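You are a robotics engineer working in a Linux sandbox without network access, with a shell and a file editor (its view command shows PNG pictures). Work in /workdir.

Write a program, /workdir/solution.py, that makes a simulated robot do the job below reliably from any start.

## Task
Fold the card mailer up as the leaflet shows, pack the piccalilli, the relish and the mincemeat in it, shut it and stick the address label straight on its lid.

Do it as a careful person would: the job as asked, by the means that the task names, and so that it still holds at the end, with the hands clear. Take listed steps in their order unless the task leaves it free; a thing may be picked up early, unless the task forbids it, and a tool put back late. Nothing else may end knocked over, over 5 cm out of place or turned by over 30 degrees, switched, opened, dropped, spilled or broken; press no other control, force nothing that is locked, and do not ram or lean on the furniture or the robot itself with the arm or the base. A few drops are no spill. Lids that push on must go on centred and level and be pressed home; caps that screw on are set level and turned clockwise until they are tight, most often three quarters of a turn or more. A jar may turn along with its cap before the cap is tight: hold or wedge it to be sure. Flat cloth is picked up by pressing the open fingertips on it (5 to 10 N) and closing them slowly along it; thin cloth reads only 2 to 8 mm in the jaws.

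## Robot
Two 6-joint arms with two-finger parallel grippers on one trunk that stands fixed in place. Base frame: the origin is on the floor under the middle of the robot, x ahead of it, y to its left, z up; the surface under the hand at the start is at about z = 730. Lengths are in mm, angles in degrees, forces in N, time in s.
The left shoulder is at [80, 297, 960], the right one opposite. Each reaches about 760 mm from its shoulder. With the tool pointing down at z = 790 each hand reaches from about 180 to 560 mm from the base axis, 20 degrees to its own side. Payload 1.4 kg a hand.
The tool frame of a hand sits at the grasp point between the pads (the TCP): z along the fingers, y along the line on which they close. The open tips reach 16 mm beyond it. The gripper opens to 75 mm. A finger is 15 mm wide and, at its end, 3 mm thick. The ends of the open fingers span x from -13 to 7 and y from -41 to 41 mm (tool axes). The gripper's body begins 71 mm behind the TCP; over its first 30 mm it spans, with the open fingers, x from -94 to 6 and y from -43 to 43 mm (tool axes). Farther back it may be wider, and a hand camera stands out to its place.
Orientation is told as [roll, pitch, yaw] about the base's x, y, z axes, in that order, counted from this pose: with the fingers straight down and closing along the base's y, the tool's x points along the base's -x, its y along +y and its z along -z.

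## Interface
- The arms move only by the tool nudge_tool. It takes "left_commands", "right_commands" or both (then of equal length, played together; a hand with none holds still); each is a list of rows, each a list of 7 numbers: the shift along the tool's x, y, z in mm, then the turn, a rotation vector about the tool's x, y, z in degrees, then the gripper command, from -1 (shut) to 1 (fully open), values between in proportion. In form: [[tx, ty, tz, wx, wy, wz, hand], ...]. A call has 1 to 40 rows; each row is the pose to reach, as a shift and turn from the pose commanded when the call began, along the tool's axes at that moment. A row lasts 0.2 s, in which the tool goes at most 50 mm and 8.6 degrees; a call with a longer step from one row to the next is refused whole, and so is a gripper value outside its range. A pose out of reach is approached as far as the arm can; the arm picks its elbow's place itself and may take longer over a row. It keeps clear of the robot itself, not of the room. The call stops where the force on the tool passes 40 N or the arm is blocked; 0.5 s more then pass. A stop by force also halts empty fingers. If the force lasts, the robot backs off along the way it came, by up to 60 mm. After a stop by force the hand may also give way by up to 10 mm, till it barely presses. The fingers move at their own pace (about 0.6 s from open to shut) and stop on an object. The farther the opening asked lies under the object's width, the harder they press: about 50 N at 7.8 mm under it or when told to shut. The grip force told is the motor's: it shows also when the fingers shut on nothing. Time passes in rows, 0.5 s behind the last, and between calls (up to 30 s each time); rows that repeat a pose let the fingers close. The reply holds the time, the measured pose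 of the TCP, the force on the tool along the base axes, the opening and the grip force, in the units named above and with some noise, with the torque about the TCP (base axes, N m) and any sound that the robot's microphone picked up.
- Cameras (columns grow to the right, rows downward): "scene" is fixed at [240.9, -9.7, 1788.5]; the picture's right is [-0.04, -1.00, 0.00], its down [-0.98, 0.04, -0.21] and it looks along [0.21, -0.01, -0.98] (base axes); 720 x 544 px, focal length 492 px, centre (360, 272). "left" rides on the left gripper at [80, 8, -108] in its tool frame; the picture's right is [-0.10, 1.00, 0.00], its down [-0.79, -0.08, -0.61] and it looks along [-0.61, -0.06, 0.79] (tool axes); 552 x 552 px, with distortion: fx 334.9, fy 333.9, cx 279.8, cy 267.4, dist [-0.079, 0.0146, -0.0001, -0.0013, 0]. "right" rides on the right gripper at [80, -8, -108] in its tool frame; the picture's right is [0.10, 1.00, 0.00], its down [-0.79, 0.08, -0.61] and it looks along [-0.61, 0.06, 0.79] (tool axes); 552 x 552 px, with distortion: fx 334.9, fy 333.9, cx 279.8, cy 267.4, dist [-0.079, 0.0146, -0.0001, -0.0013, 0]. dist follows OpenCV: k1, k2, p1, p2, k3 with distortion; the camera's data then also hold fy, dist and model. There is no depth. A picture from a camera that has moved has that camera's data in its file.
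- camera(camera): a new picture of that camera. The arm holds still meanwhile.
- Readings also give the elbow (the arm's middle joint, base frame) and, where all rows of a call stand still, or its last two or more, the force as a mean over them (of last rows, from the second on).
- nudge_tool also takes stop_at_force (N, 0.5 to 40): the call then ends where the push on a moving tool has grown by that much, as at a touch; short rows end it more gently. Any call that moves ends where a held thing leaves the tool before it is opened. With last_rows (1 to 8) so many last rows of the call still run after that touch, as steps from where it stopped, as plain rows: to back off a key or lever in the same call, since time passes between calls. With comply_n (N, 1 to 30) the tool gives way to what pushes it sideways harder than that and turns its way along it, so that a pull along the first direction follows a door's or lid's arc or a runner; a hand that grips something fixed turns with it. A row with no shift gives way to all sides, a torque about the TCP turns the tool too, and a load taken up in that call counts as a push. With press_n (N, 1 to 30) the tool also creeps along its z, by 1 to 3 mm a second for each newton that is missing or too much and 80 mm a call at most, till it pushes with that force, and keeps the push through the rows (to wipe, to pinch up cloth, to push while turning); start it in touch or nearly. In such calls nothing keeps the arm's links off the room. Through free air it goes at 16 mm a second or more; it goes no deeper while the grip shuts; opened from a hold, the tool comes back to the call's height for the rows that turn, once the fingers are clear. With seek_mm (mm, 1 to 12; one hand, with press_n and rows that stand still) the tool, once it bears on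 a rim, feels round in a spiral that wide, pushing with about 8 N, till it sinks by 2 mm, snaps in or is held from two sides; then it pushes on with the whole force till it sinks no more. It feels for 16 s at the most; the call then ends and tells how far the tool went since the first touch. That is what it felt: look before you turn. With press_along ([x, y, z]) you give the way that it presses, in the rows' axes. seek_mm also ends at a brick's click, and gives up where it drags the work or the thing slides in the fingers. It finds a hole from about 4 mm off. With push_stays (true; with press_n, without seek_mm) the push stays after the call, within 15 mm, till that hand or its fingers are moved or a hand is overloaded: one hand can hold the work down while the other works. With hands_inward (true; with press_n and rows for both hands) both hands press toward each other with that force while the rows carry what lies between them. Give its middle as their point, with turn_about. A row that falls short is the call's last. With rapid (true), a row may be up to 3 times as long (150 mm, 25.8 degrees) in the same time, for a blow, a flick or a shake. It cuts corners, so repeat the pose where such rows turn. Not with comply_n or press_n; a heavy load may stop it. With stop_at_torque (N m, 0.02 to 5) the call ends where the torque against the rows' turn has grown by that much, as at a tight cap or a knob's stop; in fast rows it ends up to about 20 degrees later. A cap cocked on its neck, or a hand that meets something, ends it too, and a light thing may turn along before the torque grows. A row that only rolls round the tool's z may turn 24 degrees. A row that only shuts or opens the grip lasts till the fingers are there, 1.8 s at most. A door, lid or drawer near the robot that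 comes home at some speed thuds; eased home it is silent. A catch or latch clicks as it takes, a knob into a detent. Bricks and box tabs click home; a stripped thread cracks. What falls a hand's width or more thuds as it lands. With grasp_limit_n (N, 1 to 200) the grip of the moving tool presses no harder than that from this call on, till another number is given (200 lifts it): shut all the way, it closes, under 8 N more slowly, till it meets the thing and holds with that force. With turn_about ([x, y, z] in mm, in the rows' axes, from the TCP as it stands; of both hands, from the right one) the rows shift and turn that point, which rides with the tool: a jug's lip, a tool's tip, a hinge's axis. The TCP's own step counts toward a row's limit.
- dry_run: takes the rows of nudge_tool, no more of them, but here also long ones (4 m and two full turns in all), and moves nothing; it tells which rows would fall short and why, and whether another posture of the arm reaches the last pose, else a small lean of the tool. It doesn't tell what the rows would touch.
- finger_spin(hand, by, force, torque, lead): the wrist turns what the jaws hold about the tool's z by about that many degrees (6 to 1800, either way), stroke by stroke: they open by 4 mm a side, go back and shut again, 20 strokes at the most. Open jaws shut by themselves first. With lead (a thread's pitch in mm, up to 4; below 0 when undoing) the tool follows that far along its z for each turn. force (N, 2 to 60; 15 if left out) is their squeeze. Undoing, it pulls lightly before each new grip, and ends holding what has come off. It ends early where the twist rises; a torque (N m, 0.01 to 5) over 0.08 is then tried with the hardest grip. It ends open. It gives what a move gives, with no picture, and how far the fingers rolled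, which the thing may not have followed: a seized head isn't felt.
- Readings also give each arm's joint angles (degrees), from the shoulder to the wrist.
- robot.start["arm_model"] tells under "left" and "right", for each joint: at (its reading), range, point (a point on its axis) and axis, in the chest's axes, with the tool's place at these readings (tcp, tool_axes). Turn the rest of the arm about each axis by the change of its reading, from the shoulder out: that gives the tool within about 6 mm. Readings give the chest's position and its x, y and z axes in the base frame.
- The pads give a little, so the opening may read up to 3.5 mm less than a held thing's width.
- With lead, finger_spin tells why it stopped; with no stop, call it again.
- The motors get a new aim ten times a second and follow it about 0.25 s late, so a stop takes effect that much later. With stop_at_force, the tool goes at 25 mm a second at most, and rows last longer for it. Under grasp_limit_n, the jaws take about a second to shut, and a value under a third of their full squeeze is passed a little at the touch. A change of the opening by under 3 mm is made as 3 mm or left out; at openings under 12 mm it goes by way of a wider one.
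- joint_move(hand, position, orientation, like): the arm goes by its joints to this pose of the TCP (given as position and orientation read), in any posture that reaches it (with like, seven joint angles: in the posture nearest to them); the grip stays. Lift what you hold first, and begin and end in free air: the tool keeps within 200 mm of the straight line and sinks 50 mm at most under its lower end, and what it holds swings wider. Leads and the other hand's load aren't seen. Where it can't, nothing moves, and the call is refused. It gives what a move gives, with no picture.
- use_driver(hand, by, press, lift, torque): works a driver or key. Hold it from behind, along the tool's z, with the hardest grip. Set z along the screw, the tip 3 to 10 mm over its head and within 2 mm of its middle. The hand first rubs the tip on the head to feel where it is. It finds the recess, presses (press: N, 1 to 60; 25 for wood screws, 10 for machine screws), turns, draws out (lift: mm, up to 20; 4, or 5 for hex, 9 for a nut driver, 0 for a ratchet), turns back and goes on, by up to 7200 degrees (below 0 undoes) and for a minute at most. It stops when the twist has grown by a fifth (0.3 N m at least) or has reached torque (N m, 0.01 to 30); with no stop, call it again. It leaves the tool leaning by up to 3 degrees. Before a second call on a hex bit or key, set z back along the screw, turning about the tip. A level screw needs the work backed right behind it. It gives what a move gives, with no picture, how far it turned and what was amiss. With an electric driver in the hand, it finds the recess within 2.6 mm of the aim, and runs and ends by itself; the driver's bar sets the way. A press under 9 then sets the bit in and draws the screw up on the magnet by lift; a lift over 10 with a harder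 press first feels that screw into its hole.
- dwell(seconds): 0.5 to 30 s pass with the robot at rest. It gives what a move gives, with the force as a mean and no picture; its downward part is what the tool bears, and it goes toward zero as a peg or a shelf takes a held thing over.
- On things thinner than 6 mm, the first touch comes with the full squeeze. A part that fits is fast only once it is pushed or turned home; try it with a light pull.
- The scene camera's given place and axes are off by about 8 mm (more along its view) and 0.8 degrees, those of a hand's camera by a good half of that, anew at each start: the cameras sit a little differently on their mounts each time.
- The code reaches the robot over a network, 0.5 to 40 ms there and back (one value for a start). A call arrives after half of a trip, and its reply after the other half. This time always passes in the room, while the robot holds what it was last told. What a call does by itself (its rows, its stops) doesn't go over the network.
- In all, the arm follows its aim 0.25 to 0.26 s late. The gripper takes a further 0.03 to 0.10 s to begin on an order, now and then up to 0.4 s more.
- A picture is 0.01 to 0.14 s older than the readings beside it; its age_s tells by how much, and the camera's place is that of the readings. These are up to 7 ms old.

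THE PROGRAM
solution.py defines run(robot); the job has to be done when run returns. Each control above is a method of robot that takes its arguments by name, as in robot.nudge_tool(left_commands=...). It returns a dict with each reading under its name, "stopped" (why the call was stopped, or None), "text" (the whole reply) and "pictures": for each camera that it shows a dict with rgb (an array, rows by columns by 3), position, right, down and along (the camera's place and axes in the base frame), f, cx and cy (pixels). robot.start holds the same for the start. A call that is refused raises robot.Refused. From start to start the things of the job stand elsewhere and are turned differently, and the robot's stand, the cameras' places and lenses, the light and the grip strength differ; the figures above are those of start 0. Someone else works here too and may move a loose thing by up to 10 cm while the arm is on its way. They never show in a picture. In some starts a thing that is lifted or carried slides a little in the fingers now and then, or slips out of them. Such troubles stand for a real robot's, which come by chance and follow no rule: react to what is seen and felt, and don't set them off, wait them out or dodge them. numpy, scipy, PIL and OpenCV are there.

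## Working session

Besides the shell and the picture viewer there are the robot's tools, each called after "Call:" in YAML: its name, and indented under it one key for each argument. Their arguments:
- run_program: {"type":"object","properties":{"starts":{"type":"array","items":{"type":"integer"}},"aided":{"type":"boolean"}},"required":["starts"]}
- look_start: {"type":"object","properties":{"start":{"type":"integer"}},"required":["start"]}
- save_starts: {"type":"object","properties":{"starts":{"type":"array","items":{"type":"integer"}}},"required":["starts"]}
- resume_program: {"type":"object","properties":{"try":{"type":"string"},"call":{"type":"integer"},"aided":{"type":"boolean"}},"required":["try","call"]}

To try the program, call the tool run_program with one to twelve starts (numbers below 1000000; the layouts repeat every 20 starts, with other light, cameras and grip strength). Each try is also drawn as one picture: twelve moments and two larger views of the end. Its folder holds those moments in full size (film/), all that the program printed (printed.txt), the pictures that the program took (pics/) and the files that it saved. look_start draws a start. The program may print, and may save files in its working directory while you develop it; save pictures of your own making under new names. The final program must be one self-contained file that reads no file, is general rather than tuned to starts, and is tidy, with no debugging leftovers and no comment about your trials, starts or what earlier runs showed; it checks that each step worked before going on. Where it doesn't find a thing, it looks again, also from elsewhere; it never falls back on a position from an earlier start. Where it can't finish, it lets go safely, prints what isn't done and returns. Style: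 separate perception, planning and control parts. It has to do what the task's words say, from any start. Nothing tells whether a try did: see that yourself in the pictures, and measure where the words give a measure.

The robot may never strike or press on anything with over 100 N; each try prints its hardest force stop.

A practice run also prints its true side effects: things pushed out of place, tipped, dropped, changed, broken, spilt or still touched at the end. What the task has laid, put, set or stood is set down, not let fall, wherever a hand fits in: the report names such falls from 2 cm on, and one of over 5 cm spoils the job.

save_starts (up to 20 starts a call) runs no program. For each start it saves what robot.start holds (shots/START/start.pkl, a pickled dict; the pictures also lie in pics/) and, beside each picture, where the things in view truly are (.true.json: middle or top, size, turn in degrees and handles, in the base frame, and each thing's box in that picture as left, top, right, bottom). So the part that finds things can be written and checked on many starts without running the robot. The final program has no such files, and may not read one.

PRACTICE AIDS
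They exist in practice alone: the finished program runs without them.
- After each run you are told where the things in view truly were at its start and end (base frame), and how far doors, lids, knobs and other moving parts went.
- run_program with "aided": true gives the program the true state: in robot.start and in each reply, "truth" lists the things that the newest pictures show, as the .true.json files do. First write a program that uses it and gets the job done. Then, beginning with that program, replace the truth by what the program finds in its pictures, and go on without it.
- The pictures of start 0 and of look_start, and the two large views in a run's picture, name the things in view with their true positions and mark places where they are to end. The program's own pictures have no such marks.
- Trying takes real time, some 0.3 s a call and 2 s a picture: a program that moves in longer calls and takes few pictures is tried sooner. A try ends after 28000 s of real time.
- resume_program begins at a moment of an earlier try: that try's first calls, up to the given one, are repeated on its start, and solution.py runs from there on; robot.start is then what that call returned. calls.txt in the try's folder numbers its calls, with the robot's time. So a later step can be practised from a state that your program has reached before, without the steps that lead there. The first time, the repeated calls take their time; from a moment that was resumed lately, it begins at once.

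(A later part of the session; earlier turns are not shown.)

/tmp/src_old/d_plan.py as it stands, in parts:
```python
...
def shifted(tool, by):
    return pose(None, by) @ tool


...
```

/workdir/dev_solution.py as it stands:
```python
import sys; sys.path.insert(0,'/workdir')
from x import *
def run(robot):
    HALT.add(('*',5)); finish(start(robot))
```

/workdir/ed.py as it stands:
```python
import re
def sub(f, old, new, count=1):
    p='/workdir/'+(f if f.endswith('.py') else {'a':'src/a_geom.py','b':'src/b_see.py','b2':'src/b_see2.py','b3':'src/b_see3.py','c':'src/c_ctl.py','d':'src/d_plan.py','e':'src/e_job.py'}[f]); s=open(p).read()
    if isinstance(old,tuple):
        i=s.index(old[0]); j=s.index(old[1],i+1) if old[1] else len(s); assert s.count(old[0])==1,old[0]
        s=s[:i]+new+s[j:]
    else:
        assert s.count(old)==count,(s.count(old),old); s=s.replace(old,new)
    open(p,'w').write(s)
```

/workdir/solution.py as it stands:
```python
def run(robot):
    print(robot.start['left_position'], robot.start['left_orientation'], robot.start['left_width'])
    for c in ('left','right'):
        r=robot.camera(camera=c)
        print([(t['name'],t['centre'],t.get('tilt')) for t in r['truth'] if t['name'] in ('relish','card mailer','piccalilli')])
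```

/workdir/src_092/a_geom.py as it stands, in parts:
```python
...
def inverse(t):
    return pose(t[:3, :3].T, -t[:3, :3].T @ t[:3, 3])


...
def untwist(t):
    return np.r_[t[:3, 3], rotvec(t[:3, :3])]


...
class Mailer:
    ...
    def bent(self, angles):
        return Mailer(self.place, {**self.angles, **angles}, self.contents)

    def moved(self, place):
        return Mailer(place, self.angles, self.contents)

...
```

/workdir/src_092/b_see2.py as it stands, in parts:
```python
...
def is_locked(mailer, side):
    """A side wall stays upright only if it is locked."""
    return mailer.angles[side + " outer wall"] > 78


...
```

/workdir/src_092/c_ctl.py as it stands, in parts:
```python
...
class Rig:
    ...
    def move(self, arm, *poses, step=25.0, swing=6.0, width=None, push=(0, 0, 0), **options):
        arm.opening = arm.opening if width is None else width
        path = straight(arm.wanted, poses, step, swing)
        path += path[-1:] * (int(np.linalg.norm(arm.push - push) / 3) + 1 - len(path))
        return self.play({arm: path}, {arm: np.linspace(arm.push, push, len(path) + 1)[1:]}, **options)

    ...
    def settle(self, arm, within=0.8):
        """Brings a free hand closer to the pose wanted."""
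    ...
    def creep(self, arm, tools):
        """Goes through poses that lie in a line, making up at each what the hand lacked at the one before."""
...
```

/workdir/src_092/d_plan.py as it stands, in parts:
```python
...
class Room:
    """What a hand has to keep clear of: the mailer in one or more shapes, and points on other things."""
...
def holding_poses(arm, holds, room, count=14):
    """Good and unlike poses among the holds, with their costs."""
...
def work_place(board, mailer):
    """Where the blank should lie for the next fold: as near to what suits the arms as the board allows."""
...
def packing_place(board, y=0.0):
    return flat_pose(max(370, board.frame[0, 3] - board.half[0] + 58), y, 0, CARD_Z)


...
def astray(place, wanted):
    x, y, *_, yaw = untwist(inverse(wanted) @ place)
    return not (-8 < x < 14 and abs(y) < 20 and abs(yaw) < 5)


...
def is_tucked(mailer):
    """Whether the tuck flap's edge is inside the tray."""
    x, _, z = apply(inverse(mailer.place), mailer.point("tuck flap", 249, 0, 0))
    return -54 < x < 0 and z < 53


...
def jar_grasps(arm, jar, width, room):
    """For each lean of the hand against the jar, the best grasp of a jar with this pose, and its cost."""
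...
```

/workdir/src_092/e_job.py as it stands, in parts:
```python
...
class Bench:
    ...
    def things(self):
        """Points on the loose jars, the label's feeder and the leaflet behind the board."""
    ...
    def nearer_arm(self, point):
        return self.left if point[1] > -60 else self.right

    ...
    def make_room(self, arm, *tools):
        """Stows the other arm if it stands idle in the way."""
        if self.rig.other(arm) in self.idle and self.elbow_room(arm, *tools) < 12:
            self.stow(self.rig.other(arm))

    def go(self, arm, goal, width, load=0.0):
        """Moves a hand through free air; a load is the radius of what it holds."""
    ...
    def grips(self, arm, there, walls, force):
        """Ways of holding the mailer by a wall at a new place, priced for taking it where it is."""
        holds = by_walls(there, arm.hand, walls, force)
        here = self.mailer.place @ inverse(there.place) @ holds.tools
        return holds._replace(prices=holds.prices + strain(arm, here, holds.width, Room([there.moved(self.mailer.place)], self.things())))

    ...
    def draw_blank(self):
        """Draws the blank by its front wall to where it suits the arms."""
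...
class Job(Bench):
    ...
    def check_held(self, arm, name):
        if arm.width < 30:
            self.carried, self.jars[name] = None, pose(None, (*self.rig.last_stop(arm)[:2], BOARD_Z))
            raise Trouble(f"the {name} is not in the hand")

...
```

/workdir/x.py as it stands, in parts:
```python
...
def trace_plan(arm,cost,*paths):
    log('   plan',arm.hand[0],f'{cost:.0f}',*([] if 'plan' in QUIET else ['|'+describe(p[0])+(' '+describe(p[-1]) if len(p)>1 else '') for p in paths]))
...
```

```bash
cd /workdir && cat > t.py <<'EOF'
from ed import sub
sub('d','''def astray(place, wanted):
    x, y, *_, yaw = untwist(inverse(wanted) @ place)
''','''def astray(place, wanted, slack=1.0):
    x, y, *_, yaw = untwist(inverse(wanted) @ place) / slack
''')
sub('e',('    def draw_blank(self):','            trace_plan(arm, cost, [hold])'),'''    def draw_mailer(self, place):
        """Draws the mailer by a wall to a place that suits the arms."""
        there = self.mailer.bent({"front wall": 90}).moved(place)
        arm = self.nearer_arm(self.mailer.place[:3, 3])
        walls = ["front", "side"] if is_locked(there, arm.hand) else ["front"]
        for hold, cost in holding_poses(arm, self.grips(arm, there, walls, 0), Room([there], self.things()), 1):
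''')
sub('e','astray(mailer.place, place), self.draw_blank)','astray(mailer.place, place), self.draw_mailer, place)')
sub('e','''        steps += [("open the lid again", not shut and angle["lid"] > 15 and not is_tucked(mailer), self.open_lid)]
''','''        steps += [("open the lid again", not shut and angle["lid"] > 15 and not is_tucked(mailer), self.open_lid),
                  ("put the tray in place", self.jars and astray(mailer.place, packing, 3), self.draw_mailer, packing)]
''')
sub('e','''        place = work_place(self.board, mailer)
        steps = [''','''        place, packing = work_place(self.board, mailer), packing_place(self.board)
        steps = [''')
sub('e','''        self.make_room(arm, place, shifted(place, 68 * Z))''','''        self.make_room(arm, place, shifted(place, OVER_WALL))''')
sub('e','''            rig.move(arm, shifted(beside, 66 * Z), shifted(place, 66 * Z))
        else:
            self.go(arm, shifted(place, 66 * Z), 42, 33)
        rig.settle(arm)
        self.check_held(arm, name)
        rig.creep(arm, [shifted(place, height * Z) for height in (56, 45, 28, 12)])
''','''            rig.move(arm, shifted(beside, OVER_WALL), shifted(place, OVER_WALL))
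        else:
            self.go(arm, shifted(place, OVER_WALL), 42, 33)
        rig.settle(arm)
        self.check_held(arm, name)
        rig.creep(arm, [shifted(place, height * Z) for height in (76, 60, 45, 28, 12)])
''')
sub('d','''JAR_LEANS = np.arange(-30, 76, 5)
''','''JAR_LEANS = np.arange(-30, 76, 5)
OVER_WALL = 90 * Z
''')
sub('d','''def jar_grasps(arm, jar, width, room):''','''def jar_grasps(arm, jar, width, room, above):''')
sub('d','''shifted(tools, 35 * Z), width, room)
    cost = (cost''','''shifted(tools, above), width, room)
    cost = (cost''')
sub('e','''jar_grasps(arm, jar, 64, room), jar_grasps(arm, goal, 56, room)''','''jar_grasps(arm, jar, 64, room, 35 * Z), jar_grasps(arm, goal, 56, room, OVER_WALL)''')
EOF
python t.py; sed -n 263,322p src/d_plan.py; cat all.sh; sh all.sh 0 1 2 3 2>&1 | tail -30
```

```text
def plan_route(arm, goal, width, room, other, load=0.0):
    """Poses that lead through free air to the goal: the shortest way through a web of poses around its two ends."""
    start, pace = arm.wanted, vec(2, 2, 1.5, 1, 1, 0.7)
    ends = np.array([start, goal])

    def gaps(path):
        fingers, rest = margins(arm, path, width, room, other)
        if load:
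            places = path[:, :3, 3]
            nearest = np.minimum(np.linalg.norm(places[:, None] - room.cloud, axis=2).min(1), places[:, 2] - BOARD_Z + 8)
            fingers = np.minimum(fingers, nearest - load)
        return np.array([fingers, rest])

    at_ends = gaps(ends)
    rng = np.random.default_rng(0)
    web = [start, goal, park_pose(arm)]
    web += [shifted(end @ pose(None, -back * Z), up * Z) for end in ends for back in (0, 25, 60) for up in (1, 30, 80)]
    for _ in range(260):
        aside = vec(rng.uniform(-110, 40), arm.side * rng.uniform(-30, 170), rng.uniform(0, 220)) * rng.uniform(0.1, 1)
        between = blend(start, goal, np.clip(rng.uniform(-0.6, 1.6), 0, 1))
        web.append(shifted(between @ twist(np.r_[0, 0, -rng.uniform(0, 50), rng.normal(0, 8, 3)]), aside))
    angles = arm.cal.solve(np.array(web))
    angles = np.vstack([angles[:2], angles[2:][arm.kin.slack(angles[2:]) > 3]])

    def sampled(a, b, step):
        return arm.cal.tool(np.linspace(a, b, int(np.abs((b - a) * pace).max() / step) + 2)[1:])

    def clear(path, wanted):
        far = np.linalg.norm(path[:, None, :3, 3] - ends[:, :3, 3], axis=2)
        least = np.minimum((at_ends[:, None] - 2 + 0.01 * wanted[0] * far).min(2), wanted[:, None])
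        return np.all(gaps(path) >= least, 0)

    for wanted in (vec(14, 6), vec(6, 0), vec(2, -5)):
        nodes = angles[clear(arm.cal.tool(angles), wanted)]
        lengths = np.linalg.norm((nodes[:, None] - nodes) * pace, axis=2) + 3
        checked = np.zeros(lengths.shape, bool)
        for tried in range(260):
            totals, before = dijkstra(lengths ** (1 + tried / 150), indices=1, return_predecessors=True)
            if not np.isfinite(totals[0]):
                break
            path, i = [], 0
            while i != 1:
                j = before[i]
                if not (checked[i, j] or all(clear(sampled(nodes[i], nodes[j], step), wanted).all() for step in (14, 2))):
                    lengths[i, j] = lengths[j, i] = 0
                    break
                checked[i, j] = True
                path, i = path + list(sampled(nodes[i], nodes[j], 5)), j
            else:
                return path
    raise Trouble(f"the {arm.hand} hand finds no free way to {np.round(goal[:3, 3])}")


def bearing(arm, point):
    return math.degrees(math.atan2(point[1] - arm.kin.base[1], point[0] - arm.kin.base[0]))


def park_pose(arm):
    return pose(tool_axes(arm.side * 45, 10, arm.side * 45), (270, arm.side * 510, 950))

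export OMP_NUM_THREADS=1 OPENBLAS_NUM_THREADS=1; cd /workdir
echo ${@:-0 1 2 3 4 5 6 7 8 9 10 11 12 13 14 15 16 17 18 19} | xargs -n 1 -P 2 python lay.py 2>&1 | sed 's/\[PLATFORM gap right 2\] //g' | cut -c1-420
L 0 rfe:rl:34 ffw:16 db:0 fbw:51 fre:38 fle:37 frw:27 llb:13 flw:22 pp:3 pr:3 pm:42 4 pm:2 flw:6 frw:9 ftf:8 sl:25 slo:[NOTE label [-3.  3.  0.  0.  0.  0.]] sim 946 calls 402 cpu 30
L 1 mpa:1 mra:1 pb:0 rfe:rl:36 ffw:20 db:0 fbw:51 fre:35 fle:40 frw:27 llb:13 flw:24 pp:3 pr:3 pm:2 flw:6 frw:9 ftf:8 sl:25 slo:[NOTE label [-3.  3.  0.  0.  0.  0.]] sim 1022 calls 420 cpu 32
L 2 mra:0 rfe:rl:34 ffw:16 db:0 fbw:51 fre:35 fle:34 frw:27 llb:13 flw:22 pp:3 pr:3 pm:4 1 pm:2 flw:6 frw:9 ftf:8 sl:25 slo:[NOTE label [-3.  3.  0.  0.  0.  0.]] sim 971 calls 414 cpu 30
L 3 mpa:0 rfe:rl:34 ffw:16 fbw:48 fre:37 fle:37 frw:27 llb:13 flw:22 pp:3 pr:3 pm:10 2 pm:2 flw:6 frw:9 ftf:8 sl:25 slo:[NOTE label [-3.  3.  0.  0.  0.  0.]] sim 941 calls 402 cpu 29
```

```bash
cd /workdir && cp dev_solution.py solution.py && cat one.sh lg.sh st.sh sw.py | head -60
```

```text
# usage: one.sh run start [from [to]] : one line a step
sed -n "/${3:-STEP}/,/${4:-^END}/p" /workdir/runs/$(printf %03d $1)_start$2/log.txt | sed -E 's/ real=.*//; s/ t=[0-9]+//; s/^ +//; s/ M[-0-9,]+//; s/nudge_tool //; s/; the commanded.*//; s/ t0//' | grep -v "^plan" | tr '\n' '|' | sed 's/STEP/\n/g' | cut -c1-${W:-1400}; echo
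# usage: lg.sh run start [from-pattern] [to-pattern]
f=/workdir/runs/$(printf %03d $1)_start$2/log.txt
if [ -z "$3" ]; then grep -E "^STEP|^ SEE|PRINT|CRASH|HALT|^END|^ JAR|^ LABEL|NOTE|call " $f | sed -E 's/ real=.*//; s/^ SEE (#[0-9]+) .*\| err/ \1 e/; s/STEP //; s/ the / /g; s/nudge_tool //; s/; commanded pose.*//' | awk '/^ #/{printf "%s",$0;next}{printf "\n%s",$0}END{print ""}' | cut -c1-150
else sed -n "/$3/,/${4:-^END}/p" $f | grep -v "^   s " | cut -c1-140; fi
# usage: st.sh run start from [to]
sh /workdir/lg.sh $1 $2 "$3" "$4" | sed -E 's/ real=.*//; s/; the commanded.*//; s/nudge_tool//; s/ t=[0-9]+//; s/ M[-0-9,]+//' | cut -c1-110
import glob,re,sys
for f in sorted(glob.glob('runs/*/log.txt')):
    if int(f[5:8])<int(sys.argv[1]): continue
    st={}; cur=None
    for l in open(f):
        for k,v in re.findall(r'\b([a-z]+)=(-?\d+)',l): st[k]=int(v)
        m=re.match(r'STEP fold the (\w+) wall',l)
        if m and m[1] in('left','right'): cur=m[1][0]; out=[f[5:8]+'/'+f.split('start')[1].split('/')[0],cur]; n=0; sq=0; click=None; continue
        if not cur: continue
        w=l.split()
        if w[0]=='took': out.append(f"bw{st.get('bw')} be{st.get(cur+'be')} fe{st.get(cur+'fe')} |")
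        if w[0]=='roll':
            n+=1
            if n in(5,6,7): out.append(f"{','.join(w[3].split(',')[1:])} {st.get(cur+'wt')}/{st.get(cur+'in')} e{st.get(cur+'be')} |")
        if w[0]=='squeeze':
            sq+=1
            if sq==1: out.append(f"sq {st.get(cur+'wt')}/{st.get(cur+'in')}")
        if 'click' in l and click is None: click=sq
        if w[0] in('SEE','STEP','END','PRINT'): print(*out,'click',click); cur=None
```

Call:
run_program:
  starts: [304,305,306,307,308,309,310,311,312,313,314,315]
  aided: true

```text
start 304: the program ran to its end; ended at 1324 s after 585 calls; force stops 1, the hardest at 40 N; side effects: none; picture: runs/094_start304/film.png
truly, at the start (base frame, mm): card mailer middle [308.0, -75.0, 740.0], turned -90.0 degrees; piccalilli middle [305.0, 192.0, 758.0], turned 137.0 degrees; card mailer inside top [312.0, -75.0, 742.0], turned -90.0 degrees; relish middle [237.0, 204.0, 758.0], turned -174.0 degrees; mincemeat middle [543.0, 289.0, 758.0], turned -180.0 degrees; address label middle [424.0, -410.0, 814.0], turned -90.0 degrees; card mailer right outer wall middle [308.0, -193.0, 740.0], turned to 0.0 degrees (shut 90.0, open 0.0); card mailer back wall middle [386.0, -75.0, 740.0], turned to -0.0 degrees (shut 90.0, open 0.0); card mailer left inner wall middle [309.0, 101.0, 740.0], turned to -0.0 degrees (shut 90.0, open 0.0); card mailer front wall middle [231.0, -75.0, 740.0], turned to 0.0 degrees (shut 90.0, open 0.0); parcel project board middle [375.0, -75.0, 734.0], turned -90.0 degrees; card mailer right back ear middle [385.0, -185.0, 740.0], turned to 0.0 degrees (shut 90.0, open 0.0); card mailer right front ear middle [232.0, -185.0, 740.0], turned to -0.0 degrees (shut 90.0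, open 0.0); card mailer right wall top middle [308.0, -223.0, 740.0], turned to -0.0 degrees (shut 90.0, open 0.0); card mailer left wall top middle [309.0, 72.0, 740.0], turned to -0.0 degrees (shut 90.0, open 0.0); card mailer right inner wall middle [308.0, -252.0, 740.0], turned to -0.0 degrees (shut 90.0, open 0.0)
truly, at the end (base frame, mm): address label middle [381.0, 25.0, 793.0], turned -93.0 degrees; label feeder middle [476.0, -411.0, 776.0], turned -90.0 degrees; card mailer left wall top middle [385.0, 132.0, 793.0], turned to 91.0 degrees (shut 90.0, open 0.0); card mailer left outer wall middle [385.0, 135.0, 767.0], turned to 89.5 degrees (shut 90.0, open 0.0); card mailer left inner wall middle [385.0, 128.0, 768.0], turned to 88.2 degrees (shut 90.0, open 0.0); card mailer left lid wing middle [386.0, 123.0, 772.0], turned to 90.2 degrees (shut 90.0, open 0.0)
truly, parts that move: card mailer right outer wall turns from 90 (shut) to 0 (open) degrees: 0 at the start, 0 to 90.5 on the way, 89.6 at the end; card mailer back wall turns from 90 (shut) to 0 (open) degrees: -0 at the start, -0 to 143.9 on the way, 91.1 at the end; card mailer left inner wall turns from 90 (shut) to 0 (open) degrees: -0 at the start, -0 to 108.7 on the way, 88.2 at the end; card mailer front wall turns from 90 (shut) to 0 (open) degrees: 0 at the start, -0.1 to 138.6 on the way, 89.3 at the end; card mailer right back ear turns from 90 (shut) to 0 (open) degrees: 0 at the start, -17.3 to 160.8 on the way, 89.5 at the end; card mailer right front ear turns from 90 (shut) to 0 (open) degrees: -0 at the start, -8.1 to 154.1 on the way, 89.4 at the end; card mailer right wall top turns from 90 (shut) to 0 (open) degrees: -0 at the start, -0 to 89.7 on the way, 78.4 at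 the end; card mailer left wall top turns from 90 (shut) to 0 (open) degrees: -0 at the start, -0.2 to 99.2 on the way, 91 at the end

start 305: the program ran to its end; ended at 793 s after 388 calls; force stops 0; side effects: none; picture: runs/094_start305/film.png
truly, at the start (base frame, mm): card mailer middle [295.0, -37.0, 740.0], turned -91.0 degrees; piccalilli middle [271.0, 256.0, 758.0], turned -127.0 degrees; card mailer inside top [299.0, -37.0, 742.0], turned -91.0 degrees; relish middle [266.0, 326.0, 758.0], turned -175.0 degrees; mincemeat middle [476.0, 251.0, 758.0], turned -76.0 degrees; address label middle [407.0, -373.0, 814.0], turned -91.0 degrees; card mailer left inner wall middle [297.0, 139.0, 740.0], turned to -0.0 degrees (shut 90.0, open 0.0); card mailer left wall top middle [297.0, 110.0, 740.0], turned to -0.0 degrees (shut 90.0, open 0.0); card mailer front wall middle [217.0, -36.0, 740.0], turned to 0.0 degrees (shut 90.0, open 0.0); card mailer left back ear middle [373.0, 72.0, 740.0], turned to 0.0 degrees (shut 90.0, open 0.0); card mailer left outer wall middle [296.0, 81.0, 740.0], turned to 0.0 degrees (shut 90.0, open 0.0); card mailer right front ear middle [217.0, -146.0, 740.0], turned to -0.0 degrees (shut 90.0, open 0.0); card mailer right outer wall middle [293.0, -154.0, 740.0], turned to 0.0 degrees (shut 90.0, open 0.0); card mailer back wall middle [373.0, -38.0, 740.0], turned to -0.0 degrees (shut 90.0, open 0.0); parcel project board middle [362.0, -38.0, 734.0], turned -91.0 degrees; card mailer left lid wing middle [451.0, 60.0, 740.0], turned to 0.0 degrees (shut 90.0, open 0.0)
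truly, at the end (base frame, mm): card mailer middle [362.0, 0.0, 740.0], turned -91.0 degrees; piccalilli middle [271.0, 256.0, 758.0], turned -127.0 degrees; card mailer inside top [366.0, 0.0, 742.0], turned -91.0 degrees; relish middle [266.0, 326.0, 758.0], turned -175.0 degrees; mincemeat middle [476.0, 251.0, 758.0], turned -76.0 degrees; address label middle [407.0, -373.0, 814.0], turned -91.0 degrees; label feeder middle [459.0, -374.0, 776.0], turned -91.0 degrees; card mailer left inner wall middle [364.0, 176.0, 743.0], turned to 1.0 degrees (shut 90.0, open 0.0); card mailer right inner wall middle [359.0, -177.0, 741.0], turned to -0.0 degrees (shut 90.0, open 0.0); card mailer left wall top middle [363.0, 147.0, 741.0], turned to 1.2 degrees (shut 90.0, open 0.0); card mailer right wall top middle [360.0, -148.0, 741.0], turned to -0.2 degrees (shut 90.0, open 0.0)
truly, parts that move: card mailer left inner wall turns from 90 (shut) to 0 (open) degrees: -0 at the start, -0 to 1 on the way, 1 at the end; card mailer left wall top turns from 90 (shut) to 0 (open) degrees: -0 at the start, -0.2 to 1.3 on the way, 1.2 at the end; card mailer front wall turns from 90 (shut) to 0 (open) degrees: 0 at the start, -0.1 to 137 on the way, 81.6 at the end; card mailer left back ear turns from 90 (shut) to 0 (open) degrees: 0 at the start, -0.8 to 149.7 on the way, 85.6 at the end; card mailer left outer wall turns from 90 (shut) to 0 (open) degrees: 0 at the start, -0.1 to 4.6 on the way, 0.7 at the end; card mailer right front ear turns from 90 (shut) to 0 (open) degrees: -0 at the start, -5 to 156.1 on the way, 78.7 at the end; card mailer right outer wall turns from 90 (shut) to 0 (open) degrees: 0 at the start, 0 to 0.2 on the way, 0.1 at the end; card mailer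 back wall turns from 90 (shut) to 0 (open) degrees: -0 at the start, -0 to 143 on the way, 79.6 at the end
Could not fold the right wall: the right hand is held up on its way.
Could not fold the left wall: the mailer cannot be made out.
Could not fold the right wall: the mailer cannot be made out.
Could not fold the left wall: the mailer cannot be made out.
Could not fold the right wall: the mailer cannot be made out.
Could not fold the left wall: the mailer cannot be made out.
Could not fold the right wall: the mailer cannot be made out.
Could not fold the left wall: the mailer cannot be made out.
Could not fold the right wall: the mailer cannot be made out.
Could not fold the left wall: the mailer cannot be made out.
Could not fold the right wall: the mailer cannot be made out.
Could not fold the left wall: the mailer cannot be made out.
Could not fold the right wall: the mailer cannot be made out.
Could not fold the left wall: the mailer cannot be made out.
Could not fold the right wall: the mailer cannot be made out.
Could not fold the left wall: the mailer cannot be made out.
Could not fold the right wall: the mailer cannot be made out.
Could not fold the left wall: the mailer cannot be made out.
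Could not fold the right wall: the mailer cannot be made out.
Could not fold the left wall: the mailer cannot be made out.
Could not fold the right wall: the mailer cannot be made out.
Could not fold the left wall: the mailer cannot be made out.
Could not fold the right wall: the mailer cannot be made out.
Could not fold the left wall: the mailer cannot be made out.

start 306: the program ran to its end; ended at 404 s after 168 calls; force stops 0; side effects: none; picture: runs/094_start306/film.png
truly, at the start (base frame, mm): card mailer middle [386.0, -10.0, 740.0], turned -91.0 degrees; piccalilli middle [323.0, 312.0, 758.0], turned 46.0 degrees; card mailer inside top [390.0, -10.0, 742.0], turned -91.0 degrees; relish middle [481.0, 329.0, 758.0], turned -91.0 degrees; mincemeat middle [629.0, 330.0, 758.0], turned 54.0 degrees; address label middle [499.0, -346.0, 814.0], turned -91.0 degrees; card mailer left inner wall middle [387.0, 166.0, 740.0], turned to -0.0 degrees (shut 90.0, open 0.0); card mailer right front ear middle [308.0, -119.0, 740.0], turned to -0.0 degrees (shut 90.0, open 0.0); card mailer left wall top middle [387.0, 137.0, 740.0], turned to -0.0 degrees (shut 90.0, open 0.0); card mailer front wall middle [308.0, -9.0, 740.0], turned to 0.0 degrees (shut 90.0, open 0.0); card mailer left front ear middle [310.0, 100.0, 740.0], turned to -0.0 degrees (shut 90.0, open 0.0); card mailer left outer wall middle [387.0, 107.0, 740.0], turned to 0.0 degrees (shut 90.0, open 0.0); card mailer right outer wall middle [385.0, -128.0, 740.0], turned to 0.0 degrees (shut 90.0, open 0.0); card mailer right wall top middle [385.0, -158.0, 740.0], turned to -0.0 degrees (shut 90.0, open 0.0); card mailer right inner wall middle [384.0, -187.0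, 740.0], turned to -0.0 degrees (shut 90.0, open 0.0); card mailer left back ear middle [463.0, 99.0, 740.0], turned to 0.0 degrees (shut 90.0, open 0.0)
truly, at the end (base frame, mm): card mailer middle [379.0, -1.0, 740.0], turned -89.0 degrees; piccalilli middle [323.0, 312.0, 758.0], turned 46.0 degrees; card mailer inside top [383.0, -1.0, 742.0], turned -89.0 degrees; relish middle [481.0, 329.0, 758.0], turned -91.0 degrees; mincemeat middle [629.0, 330.0, 758.0], turned 54.0 degrees; address label middle [499.0, -346.0, 814.0], turned -91.0 degrees; card mailer left front ear middle [321.0, 108.0, 765.0], turned to -1.4 degrees (shut 90.0, open 0.0); card mailer right front ear middle [324.0, -111.0, 765.0], turned to -1.4 degrees (shut 90.0, open 0.0); card mailer left wall top middle [377.0, 147.0, 741.0], turned to -0.0 degrees (shut 90.0, open 0.0); card mailer left inner wall middle [376.0, 176.0, 741.0], turned to -0.0 degrees (shut 90.0, open 0.0); card mailer right wall top middle [381.0, -148.0, 741.0], turned to -0.0 degrees (shut 90.0, open 0.0); card mailer right inner wall middle [382.0, -177.0, 741.0], turned to -0.0 degrees (shut 90.0, open 0.0); card mailer left outer wall middle [377.0, 117.0, 741.0], turned to 0.0 degrees (shut 90.0, open 0.0); card mailer left lid wing middle [514.0, 100.0, 800.0], turned to -0.0 degrees (shut 90.0, open 0.0); card mailer right outer wall middle [381.0, -118.0, 741.0], turned to 0.1 degrees (shut 90.0, open 0.0); card mailer right lid wing middle [517.0, -97.0, 800.0], turned to 0.0 degrees (shut 90.0, open 0.0)
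truly, parts that move: card mailer left inner wall turns from 90 (shut) to 0 (open) degrees: -0 at the start, -0 to -0 on the way, -0 at the end; card mailer right front ear turns from 90 (shut) to 0 (open) degrees: -0 at the start, -1.6 to 0.1 on the way, -1.4 at the end; card mailer left wall top turns from 90 (shut) to 0 (open) degrees: -0 at the start, -0 to -0 on the way, -0 at the end; card mailer front wall turns from 90 (shut) to 0 (open) degrees: 0 at the start, 0 to 135.1 on the way, 80.2 at the end; card mailer left front ear turns from 90 (shut) to 0 (open) degrees: -0 at the start, -1.6 to -0 on the way, -1.4 at the end; card mailer left outer wall turns from 90 (shut) to 0 (open) degrees: 0 at the start, 0 to 0.4 on the way, 0 at the end; card mailer right outer wall turns from 90 (shut) to 0 (open) degrees: 0 at the start, 0 to 0.2 on the way, 0.1 at the end; card mailer right wall top turns from 90 (shut) to 0 (open) degrees: -0 at the start, -0 to -0 on the way, -0 at the end

start 307: the program ran to its end; ended at 1018 s after 410 calls; force stops 0; side effects: none; picture: runs/094_start307/film.png
truly, at the start (base frame, mm): card mailer middle [357.0, 18.0, 740.0], turned -90.0 degrees; piccalilli middle [330.0, 373.0, 758.0], turned 3.0 degrees; card mailer inside top [361.0, 18.0, 742.0], turned -90.0 degrees; relish middle [448.0, 358.0, 758.0], turned -90.0 degrees; mincemeat middle [534.0, 308.0, 758.0], turned -75.0 degrees; address label middle [474.0, -317.0, 814.0], turned -90.0 degrees; label feeder middle [526.0, -317.0, 776.0], turned -90.0 degrees; card mailer right inner wall middle [358.0, -159.0, 740.0], turned to -0.0 degrees (shut 90.0, open 0.0); card mailer right wall top middle [358.0, -130.0, 740.0], turned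 to -0.0 degrees (shut 90.0, open 0.0); card mailer right outer wall middle [358.0, -100.0, 740.0], turned to 0.0 degrees (shut 90.0, open 0.0); card mailer right front ear middle [281.0, -92.0, 740.0], turned to -0.0 degrees (shut 90.0, open 0.0); card mailer right back ear middle [434.0, -92.0, 740.0], turned to 0.0 degrees (shut 90.0, open 0.0); card mailer right lid wing middle [513.0, -80.0, 740.0], turned to 0.0 degrees (shut 90.0, open 0.0)
truly, at the end (base frame, mm): card mailer middle [368.0, -2.0, 740.0], turned -90.0 degrees; piccalilli middle [330.0, 373.0, 758.0], turned 3.0 degrees; card mailer inside top [372.0, -2.0, 742.0], turned -90.0 degrees; relish middle [448.0, 358.0, 758.0], turned -90.0 degrees; mincemeat middle [534.0, 308.0, 758.0], turned -75.0 degrees; address label middle [474.0, -317.0, 814.0], turned -90.0 degrees; card mailer left lid wing middle [431.0, 97.0, 843.0], turned to -0.5 degrees (shut 90.0, open 0.0); card mailer tuck flap middle [439.0, -2.0, 915.0], turned to 0.7 degrees (shut 90.0, open 0.0); card mailer right lid wing middle [432.0, -100.0, 844.0], turned to -0.1 degrees (shut 90.0, open 0.0); card mailer left inner wall middle [367.0, 98.0, 798.0], turned to 66.9 degrees (shut 90.0, open 0.0); card mailer right inner wall middle [369.0, -111.0, 796.0], turned to 70.3 degrees (shut 90.0, open 0.0); card mailer left wall top middle [367.0, 122.0, 785.0], turned to 41.1 degrees (shut 90.0, open 0.0); card mailer lid middle [431.0, -2.0, 843.0], turned to 0.8 degrees (shut 90.0, open 0.0); card mailer right wall top middle [369.0, -133.0, 780.0], turned to 37.7 degrees (shut 90.0, open 0.0); card mailer left front ear middle [334.0, 85.0, 769.0], turned to 89.4 degrees (shut 90.0, open 0.0); card mailer left outer wall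 middle [367.0, 105.0, 761.0], turned to 50.9 degrees (shut 90.0, open 0.0)
truly, parts that move: card mailer right inner wall turns from 90 (shut) to 0 (open) degrees: -0 at the start, -0 to 118.6 on the way, 70.3 at the end; card mailer right wall top turns from 90 (shut) to 0 (open) degrees: -0 at the start, -0.1 to 69.9 on the way, 37.7 at the end; card mailer right outer wall turns from 90 (shut) to 0 (open) degrees: 0 at the start, 0 to 90.5 on the way, 42.7 at the end; card mailer right front ear turns from 90 (shut) to 0 (open) degrees: -0 at the start, -3.3 to 152.5 on the way, 87.9 at the end; card mailer right back ear turns from 90 (shut) to 0 (open) degrees: 0 at the start, -16.9 to 154.5 on the way, 88.6 at the end; card mailer right lid wing turns from 90 (shut) to 0 (open) degrees: 0 at the start, -0.1 to 0 on the way, -0.1 at the end; card mailer left inner wall turns from 90 (shut) to 0 (open) degrees: -0 at the start, -0 to 112.7 on the way, 66.9 at the end; card mailer left wall top turns from 90 (shut) to 0 (open) degrees: -0 at the start, -0.3 to 76.6 on the way, 41.1 at the end

start 308: the program ran to its end; ended at 1405 s after 614 calls; force stops 0; side effects: none; picture: runs/094_start308/film.png
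truly, at the start (base frame, mm): card mailer middle [341.0, -46.0, 740.0], turned -90.0 degrees; piccalilli middle [284.0, 245.0, 758.0], turned -86.0 degrees; card mailer inside top [345.0, -46.0, 742.0], turned -90.0 degrees; relish middle [307.0, 318.0, 758.0], turned 2.0 degrees; mincemeat middle [589.0, 244.0, 758.0], turned 176.0 degrees; address label middle [455.0, -382.0, 814.0], turned -90.0 degrees; card mailer right outer wall middle [340.0, -163.0, 740.0], turned to 0.0 degrees (shut 90.0, open 0.0); card mailer right front ear middle [264.0, -155.0, 740.0], turned to -0.0 degrees (shut 90.0, open 0.0); card mailer front wall middle [264.0, -45.0, 740.0], turned to 0.0 degrees (shut 90.0, open 0.0); card mailer right wall top middle [340.0, -193.0, 740.0], turned to -0.0 degrees (shut 90.0, open 0.0); card mailer right back ear middle [417.0, -156.0, 740.0], turned to 0.0 degrees (shut 90.0, open 0.0); card mailer right inner wall middle [340.0, -222.0, 740.0], turned to -0.0 degrees (shut 90.0, open 0.0); card mailer left inner wall middle [343.0, 131.0, 740.0], turned to -0.0 degrees (shut 90.0, open 0.0); card mailer back wall middle [420.0, -46.0, 740.0], turned to -0.0 degrees (shut 90.0, open 0.0); parcel project board middle [408.0, -46.0, 734.0], turned -90.0 degrees; card mailer left wall top middle [343.0, 102.0, 740.0], turned to -0.0 degrees (shut 90.0, open 0.0)
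truly, at the end (base frame, mm): address label middle [386.0, 2.0, 793.0], turned -96.0 degrees; label feeder middle [507.0, -383.0, 776.0], turned -90.0 degrees; card mailer left wall top middle [391.0, 116.0, 794.0], turned to 83.6 degrees (shut 90.0, open 0.0); card mailer left outer wall middle [391.0, 119.0, 767.0], turned to 89.5 degrees (shut 90.0, open 0.0); card mailer left inner wall middle [391.0, 112.0, 769.0], turned to 95.6 degrees (shut 90.0, open 0.0); card mailer left lid wing middle [391.0, 107.0, 772.0], turned to 91.3 degrees (shut 90.0, open 0.0)
truly, parts that move: card mailer right outer wall turns from 90 (shut) to 0 (open) degrees: 0 at the start, 0 to 90.5 on the way, 89.6 at the end; card mailer right front ear turns from 90 (shut) to 0 (open) degrees: -0 at the start, -2.4 to 153.1 on the way, 89.4 at the end; card mailer front wall turns from 90 (shut) to 0 (open) degrees: 0 at the start, 0 to 135.6 on the way, 89.3 at the end; card mailer right wall top turns from 90 (shut) to 0 (open) degrees: -0 at the start, -0.1 to 88.4 on the way, 79 at the end; card mailer right back ear turns from 90 (shut) to 0 (open) degrees: 0 at the start, -16.2 to 157.8 on the way, 89.5 at the end; card mailer right inner wall turns from 90 (shut) to 0 (open) degrees: -0 at the start, -0 to 109.9 on the way, 100 at the end; card mailer left inner wall turns from 90 (shut) to 0 (open) degrees: -0 at the start, -0 to 108.4 on the way, 95.6 at the end; card mailer back wall turns from 90 (shut) to 0 (open) degrees: -0 at the start, -0 to 143.5 on the way, 91.1 at the end

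start 309: the program ran to its end; ended at 1318 s after 578 calls; force stops 0; side effects: none; picture: runs/094_start309/film.png
truly, at the start (base frame, mm): card mailer middle [339.0, -49.0, 740.0], turned -90.0 degrees; piccalilli middle [281.0, 294.0, 758.0], turned -174.0 degrees; card mailer inside top [343.0, -49.0, 742.0], turned -90.0 degrees; relish middle [242.0, 190.0, 758.0], turned -71.0 degrees; mincemeat middle [562.0, 323.0, 758.0], turned -87.0 degrees; address label middle [456.0, -383.0, 814.0], turned -90.0 degrees; card mailer front wall middle [261.0, -49.0, 740.0], turned to 0.0 degrees (shut 90.0, open 0.0); card mailer right front ear middle [262.0, -159.0, 740.0], turned to -0.0 degrees (shut 90.0, open 0.0); card mailer left front ear middle [262.0, 61.0, 740.0], turned to -0.0 degrees (shut 90.0, open 0.0); card mailer right outer wall middle [339.0, -166.0, 740.0], turned to 0.0 degrees (shut 90.0, open 0.0); card mailer left inner wall middle [338.0, 128.0, 740.0], turned to -0.0 degrees (shut 90.0, open 0.0); card mailer left wall top middle [338.0, 99.0, 740.0], turned to -0.0 degrees (shut 90.0, open 0.0); card mailer left outer wall middle [338.0, 69.0, 740.0], turned to 0.0 degrees (shut 90.0, open 0.0); card mailer right wall top middle [339.0, -196.0, 740.0], turned to -0.0 degrees (shut 90.0, open 0.0); parcel project board middle [406.0, -48.0, 734.0], turned -90.0 degrees; card mailer back wall middle [417.0, -48.0, 740.0], turned to -0.0 degrees (shut 90.0, open 0.0)
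truly, at the end (base frame, mm): address label middle [392.0, 20.0, 793.0], turned -91.0 degrees; label feeder middle [509.0, -384.0, 776.0], turned -88.0 degrees; card mailer left wall top middle [391.0, 127.0, 793.0], turned to 92.0 degrees (shut 90.0, open 0.0); card mailer left outer wall middle [391.0, 130.0, 767.0], turned to 89.5 degrees (shut 90.0, open 0.0); card mailer left inner wall middle [391.0, 123.0, 768.0], turned to 87.2 degrees (shut 90.0, open 0.0); card mailer left lid wing middle [392.0, 118.0, 772.0], turned to 89.6 degrees (shut 90.0, open 0.0)
truly, parts that move: card mailer front wall turns from 90 (shut) to 0 (open) degrees: 0 at the start, 0 to 136.3 on the way, 89.3 at the end; card mailer right front ear turns from 90 (shut) to 0 (open) degrees: -0 at the start, -3.6 to 150.8 on the way, 89.4 at the end; card mailer left front ear turns from 90 (shut) to 0 (open) degrees: -0 at the start, -3.6 to 161.9 on the way, 89.5 at the end; card mailer right outer wall turns from 90 (shut) to 0 (open) degrees: 0 at the start, 0 to 90.5 on the way, 89.5 at the end; card mailer left inner wall turns from 90 (shut) to 0 (open) degrees: -0 at the start, -0 to 107.7 on the way, 87.2 at the end; card mailer left wall top turns from 90 (shut) to 0 (open) degrees: -0 at the start, -0.2 to 99.2 on the way, 92 at the end; card mailer left outer wall turns from 90 (shut) to 0 (open) degrees: 0 at the start, 0 to 90.5 on the way, 89.5 at the end; card mailer right wall top turns from 90 (shut) to 0 (open) degrees: -0 at the start, -0 to 89.4 on the way, 81.5 at the end

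start 310: the program ran to its end; ended at 1528 s after 697 calls; force stops 1, the hardest at 42 N; side effects: none; picture: runs/094_start310/film.png
truly, at the start (base frame, mm): card mailer middle [391.0, -155.0, 740.0], turned -91.0 degrees; piccalilli middle [318.0, 29.0, 758.0], turned -95.0 degrees; card mailer inside top [395.0, -155.0, 742.0], turned -91.0 degrees; relish middle [359.0, 141.0, 758.0], turned 171.0 degrees; mincemeat middle [625.0, 185.0, 758.0], turned -104.0 degrees; address label middle [499.0, -492.0, 814.0], turned -91.0 degrees; card mailer right front ear middle [312.0, -263.0, 740.0], turned to -0.0 degrees (shut 90.0, open 0.0); card mailer right outer wall middle [388.0, -272.0, 740.0], turned to 0.0 degrees (shut 90.0, open 0.0); card mailer right wall top middle [387.0, -302.0, 740.0], turned to -0.0 degrees (shut 90.0, open 0.0); card mailer right inner wall middle [387.0, -331.0, 740.0], turned to -0.0 degrees (shut 90.0, open 0.0); card mailer left front ear middle [316.0, -44.0, 740.0], turned to -0.0 degrees (shut 90.0, open 0.0); card mailer front wall middle [313.0, -153.0, 740.0], turned to 0.0 degrees (shut 90.0, open 0.0); card mailer left inner wall middle [395.0, 21.0, 740.0], turned to -0.0 degrees (shut 90.0, open 0.0); card mailer right back ear middle [465.0, -266.0, 740.0], turned to 0.0 degrees (shut 90.0, open 0.0); card mailer left wall top middle [394.0, -8.0, 740.0], turned to -0.0 degrees (shut 90.0, open 0.0); card mailer left outer wall middle [393.0, -37.0, 740.0], turned to 0.0 degrees (shut 90.0, open 0.0)
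truly, at the end (base frame, mm): address label middle [391.0, 22.0, 793.0], turned -90.0 degrees; label feeder middle [551.0, -494.0, 776.0], turned -91.0 degrees; card mailer left wall top middle [386.0, 130.0, 794.0], turned to 80.2 degrees (shut 90.0, open 0.0); card mailer left outer wall middle [386.0, 133.0, 767.0], turned to 89.6 degrees (shut 90.0, open 0.0); card mailer left inner wall middle [386.0, 126.0, 769.0], turned to 98.9 degrees (shut 90.0, open 0.0); card mailer left lid wing middle [387.0, 122.0, 772.0], turned to 89.6 degrees (shut 90.0, open 0.0)
truly, parts that move: card mailer right front ear turns from 90 (shut) to 0 (open) degrees: -0 at the start, -6.4 to 154.6 on the way, 89.4 at the end; card mailer right outer wall turns from 90 (shut) to 0 (open) degrees: 0 at the start, 0 to 90.7 on the way, 89.5 at the end; card mailer right wall top turns from 90 (shut) to 0 (open) degrees: -0 at the start, -0 to 90.3 on the way, 89.2 at the end; card mailer right inner wall turns from 90 (shut) to 0 (open) degrees: -0 at the start, -0 to 110.1 on the way, 90 at the end; card mailer left front ear turns from 90 (shut) to 0 (open) degrees: -0 at the start, -6.4 to 161.8 on the way, 89.6 at the end; card mailer front wall turns from 90 (shut) to 0 (open) degrees: 0 at the start, 0 to 137.7 on the way, 89.3 at the end; card mailer left inner wall turns from 90 (shut) to 0 (open) degrees: -0 at the start, -0 to 109 on the way, 98.9 at the end; card mailer right back ear turns from 90 (shut) to 0 (open) degrees: 0 at the start, -16 to 161.4 on the way, 89.4 at the end

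start 311: the program ran to its end; ended at 1108 s after 447 calls; force stops 0; side effects: none; picture: runs/094_start311/film.png
truly, at the start (base frame, mm): card mailer middle [402.0, -32.0, 740.0], turned -91.0 degrees; piccalilli middle [368.0, 295.0, 758.0], turned 176.0 degrees; card mailer inside top [406.0, -32.0, 742.0], turned -91.0 degrees; relish middle [497.0, 307.0, 758.0], turned -91.0 degrees; mincemeat middle [634.0, 323.0, 758.0], turned -16.0 degrees; address label middle [514.0, -368.0, 814.0], turned -91.0 degrees; card mailer right inner wall middle [400.0, -208.0, 740.0], turned to -0.0 degrees (shut 90.0, open 0.0); label feeder middle [566.0, -369.0, 776.0], turned -91.0 degrees; card mailer right wall top middle [400.0, -179.0, 740.0], turned to -0.0 degrees (shut 90.0, open 0.0); card mailer right front ear middle [324.0, -141.0, 740.0], turned to -0.0 degrees (shut 90.0, open 0.0); card mailer right outer wall middle [400.0, -149.0, 740.0], turned to 0.0 degrees (shut 90.0, open 0.0); card mailer right back ear middle [477.0, -142.0, 740.0], turned to 0.0 degrees (shut 90.0, open 0.0)
truly, at the end (base frame, mm): card mailer middle [351.0, -30.0, 740.0], turned -90.0 degrees; piccalilli middle [368.0, 295.0, 758.0], turned 176.0 degrees; card mailer inside top [355.0, -30.0, 742.0], turned -90.0 degrees; relish middle [497.0, 307.0, 758.0], turned -91.0 degrees; mincemeat middle [635.0, 323.0, 758.0], turned -16.0 degrees; address label middle [514.0, -368.0, 814.0], turned -91.0 degrees; card mailer left lid wing middle [420.0, 68.0, 843.0], turned to -0.7 degrees (shut 90.0, open 0.0); card mailer tuck flap middle [430.0, -31.0, 914.0], turned to 1.0 degrees (shut 90.0, open 0.0); card mailer right lid wing middle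 [419.0, -129.0, 843.0], turned to -0.7 degrees (shut 90.0, open 0.0); card mailer left inner wall middle [351.0, 69.0, 798.0], turned to 69.6 degrees (shut 90.0, open 0.0); card mailer right inner wall middle [350.0, -133.0, 797.0], turned to 67.6 degrees (shut 90.0, open 0.0); card mailer left wall top middle [351.0, 93.0, 786.0], turned to 38.7 degrees (shut 90.0, open 0.0); card mailer lid middle [419.0, -31.0, 842.0], turned to 0.6 degrees (shut 90.0, open 0.0); card mailer right wall top middle [350.0, -156.0, 784.0], turned to 40.2 degrees (shut 90.0, open 0.0); card mailer left front ear middle [318.0, 58.0, 769.0], turned to 89.5 degrees (shut 90.0, open 0.0); card mailer left back ear middle [385.0, 60.0, 769.0], turned to 82.3 degrees (shut 90.0, open 0.0)
truly, parts that move: card mailer right inner wall turns from 90 (shut) to 0 (open) degrees: -0 at the start, -0 to 114 on the way, 67.6 at the end; card mailer right wall top turns from 90 (shut) to 0 (open) degrees: -0 at the start, -0 to 76 on the way, 40.2 at the end; card mailer right front ear turns from 90 (shut) to 0 (open) degrees: -0 at the start, -2.3 to 156.4 on the way, 89.4 at the end; card mailer right outer wall turns from 90 (shut) to 0 (open) degrees: 0 at the start, 0 to 90.5 on the way, 48.1 at the end; card mailer right back ear turns from 90 (shut) to 0 (open) degrees: 0 at the start, -12.3 to 153.8 on the way, 89 at the end; card mailer left inner wall turns from 90 (shut) to 0 (open) degrees: -0 at the start, -0 to 116.7 on the way, 69.6 at the end; card mailer back wall turns from 90 (shut) to 0 (open) degrees: -0 at the start, -0 to 142 on the way, 80.3 at the end; card mailer left outer wall turns from 90 (shut) to 0 (open) degrees: 0 at the start, -0.4 to 90.7 on the way, 51.8 at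 the end

start 312: the program ran to its end; ended at 1429 s after 647 calls; force stops 0; side effects: none; picture: runs/094_start312/film.png
truly, at the start (base frame, mm): card mailer middle [445.0, -100.0, 740.0], turned -90.0 degrees; piccalilli middle [369.0, 154.0, 758.0], turned 127.0 degrees; card mailer inside top [449.0, -100.0, 742.0], turned -90.0 degrees; relish middle [446.0, 166.0, 758.0], turned -111.0 degrees; mincemeat middle [722.0, 193.0, 755.0], turned -115.0 degrees; address label middle [561.0, -435.0, 814.0], turned -90.0 degrees; card mailer right front ear middle [368.0, -210.0, 740.0], turned to -0.0 degrees (shut 90.0, open 0.0); card mailer front wall middle [367.0, -100.0, 740.0], turned to 0.0 degrees (shut 90.0, open 0.0); card mailer left front ear middle [368.0, 10.0, 740.0], turned to -0.0 degrees (shut 90.0, open 0.0); card mailer right outer wall middle [445.0, -218.0, 740.0], turned to 0.0 degrees (shut 90.0, open 0.0); card mailer left inner wall middle [445.0, 76.0, 740.0], turned to -0.0 degrees (shut 90.0, open 0.0); card mailer right wall top middle [445.0, -247.0, 740.0], turned to -0.0 degrees (shut 90.0, open 0.0); card mailer left wall top middle [445.0, 47.0, 740.0], turned to -0.0 degrees (shut 90.0, open 0.0); card mailer right inner wall middle [445.0, -276.0, 740.0], turned to -0.0 degrees (shut 90.0, open 0.0); card mailer left outer wall middle [445.0, 17.0, 740.0], turned to 0.0 degrees (shut 90.0, open 0.0); card mailer right back ear middle [522.0, -210.0, 740.0], turned to 0.0 degrees (shut 90.0, open 0.0)
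truly, at the end (base frame, mm): card mailer middle [373.0, -24.0, 740.0], turned -89.0 degrees; piccalilli middle [360.0, 290.0, 758.0], turned 128.0 degrees; card mailer inside top [377.0, -24.0, 742.0], turned -89.0 degrees; relish middle [507.0, 244.0, 758.0], turned -41.0 degrees; mincemeat middle [722.0, 193.0, 755.0], turned -115.0 degrees; address label middle [561.0, -435.0, 814.0], turned -90.0 degrees; card mailer left lid wing middle [437.0, 75.0, 843.0], turned to -0.8 degrees (shut 90.0, open 0.0); card mailer tuck flap middle [447.0, -24.0, 915.0], turned to 0.3 degrees (shut 90.0, open 0.0); card mailer right lid wing middle [439.0, -122.0, 843.0], turned to -0.7 degrees (shut 90.0, open 0.0); card mailer left inner wall middle [372.0, 87.0, 799.0], turned to 72.2 degrees (shut 90.0, open 0.0); card mailer right inner wall middle [374.0, -136.0, 798.0], turned to 73.1 degrees (shut 90.0, open 0.0); card mailer left wall top middle [372.0, 106.0, 780.0], turned to 27.1 degrees (shut 90.0, open 0.0); card mailer lid middle [438.0, -24.0, 843.0], turned to -0.3 degrees (shut 90.0, open 0.0); card mailer right wall top middle [375.0, -156.0, 779.0], turned to 27.8 degrees (shut 90.0, open 0.0); card mailer left front ear middle [339.0, 63.0, 769.0], turned to 89.4 degrees (shut 90.0, open 0.0); card mailer left back ear middle [405.0, 66.0, 768.0], turned to 84.0 degrees (shut 90.0, open 0.0)
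truly, parts that move: card mailer right front ear turns from 90 (shut) to 0 (open) degrees: -0 at the start, -1.5 to 157.6 on the way, 89.4 at the end; card mailer front wall turns from 90 (shut) to 0 (open) degrees: 0 at the start, 0 to 135 on the way, 80.3 at the end; card mailer left front ear turns from 90 (shut) to 0 (open) degrees: -0 at the start, -1.5 to 161.4 on the way, 89.4 at the end; card mailer right outer wall turns from 90 (shut) to 0 (open) degrees: 0 at the start, 0 to 90.6 on the way, 42 at the end; card mailer left inner wall turns from 90 (shut) to 0 (open) degrees: -0 at the start, -0 to 123.7 on the way, 72.2 at the end; card mailer right wall top turns from 90 (shut) to 0 (open) degrees: -0 at the start, -4.2 to 70.9 on the way, 27.8 at the end; card mailer left wall top turns from 90 (shut) to 0 (open) degrees: -0 at the start, -0.2 to 73.1 on the way, 27.1 at the end; card mailer right inner wall turns from 90 (shut) to 0 (open) degrees: -0 at the start, -0 to 123.8 on the way, 73.1 at the end
Could not move the piccalilli aside: the piccalilli is no longer where it was.

start 313: the program ran to its end; ended at 1661 s after 740 calls; force stops 0; side effects: none; picture: runs/094_start313/film.png
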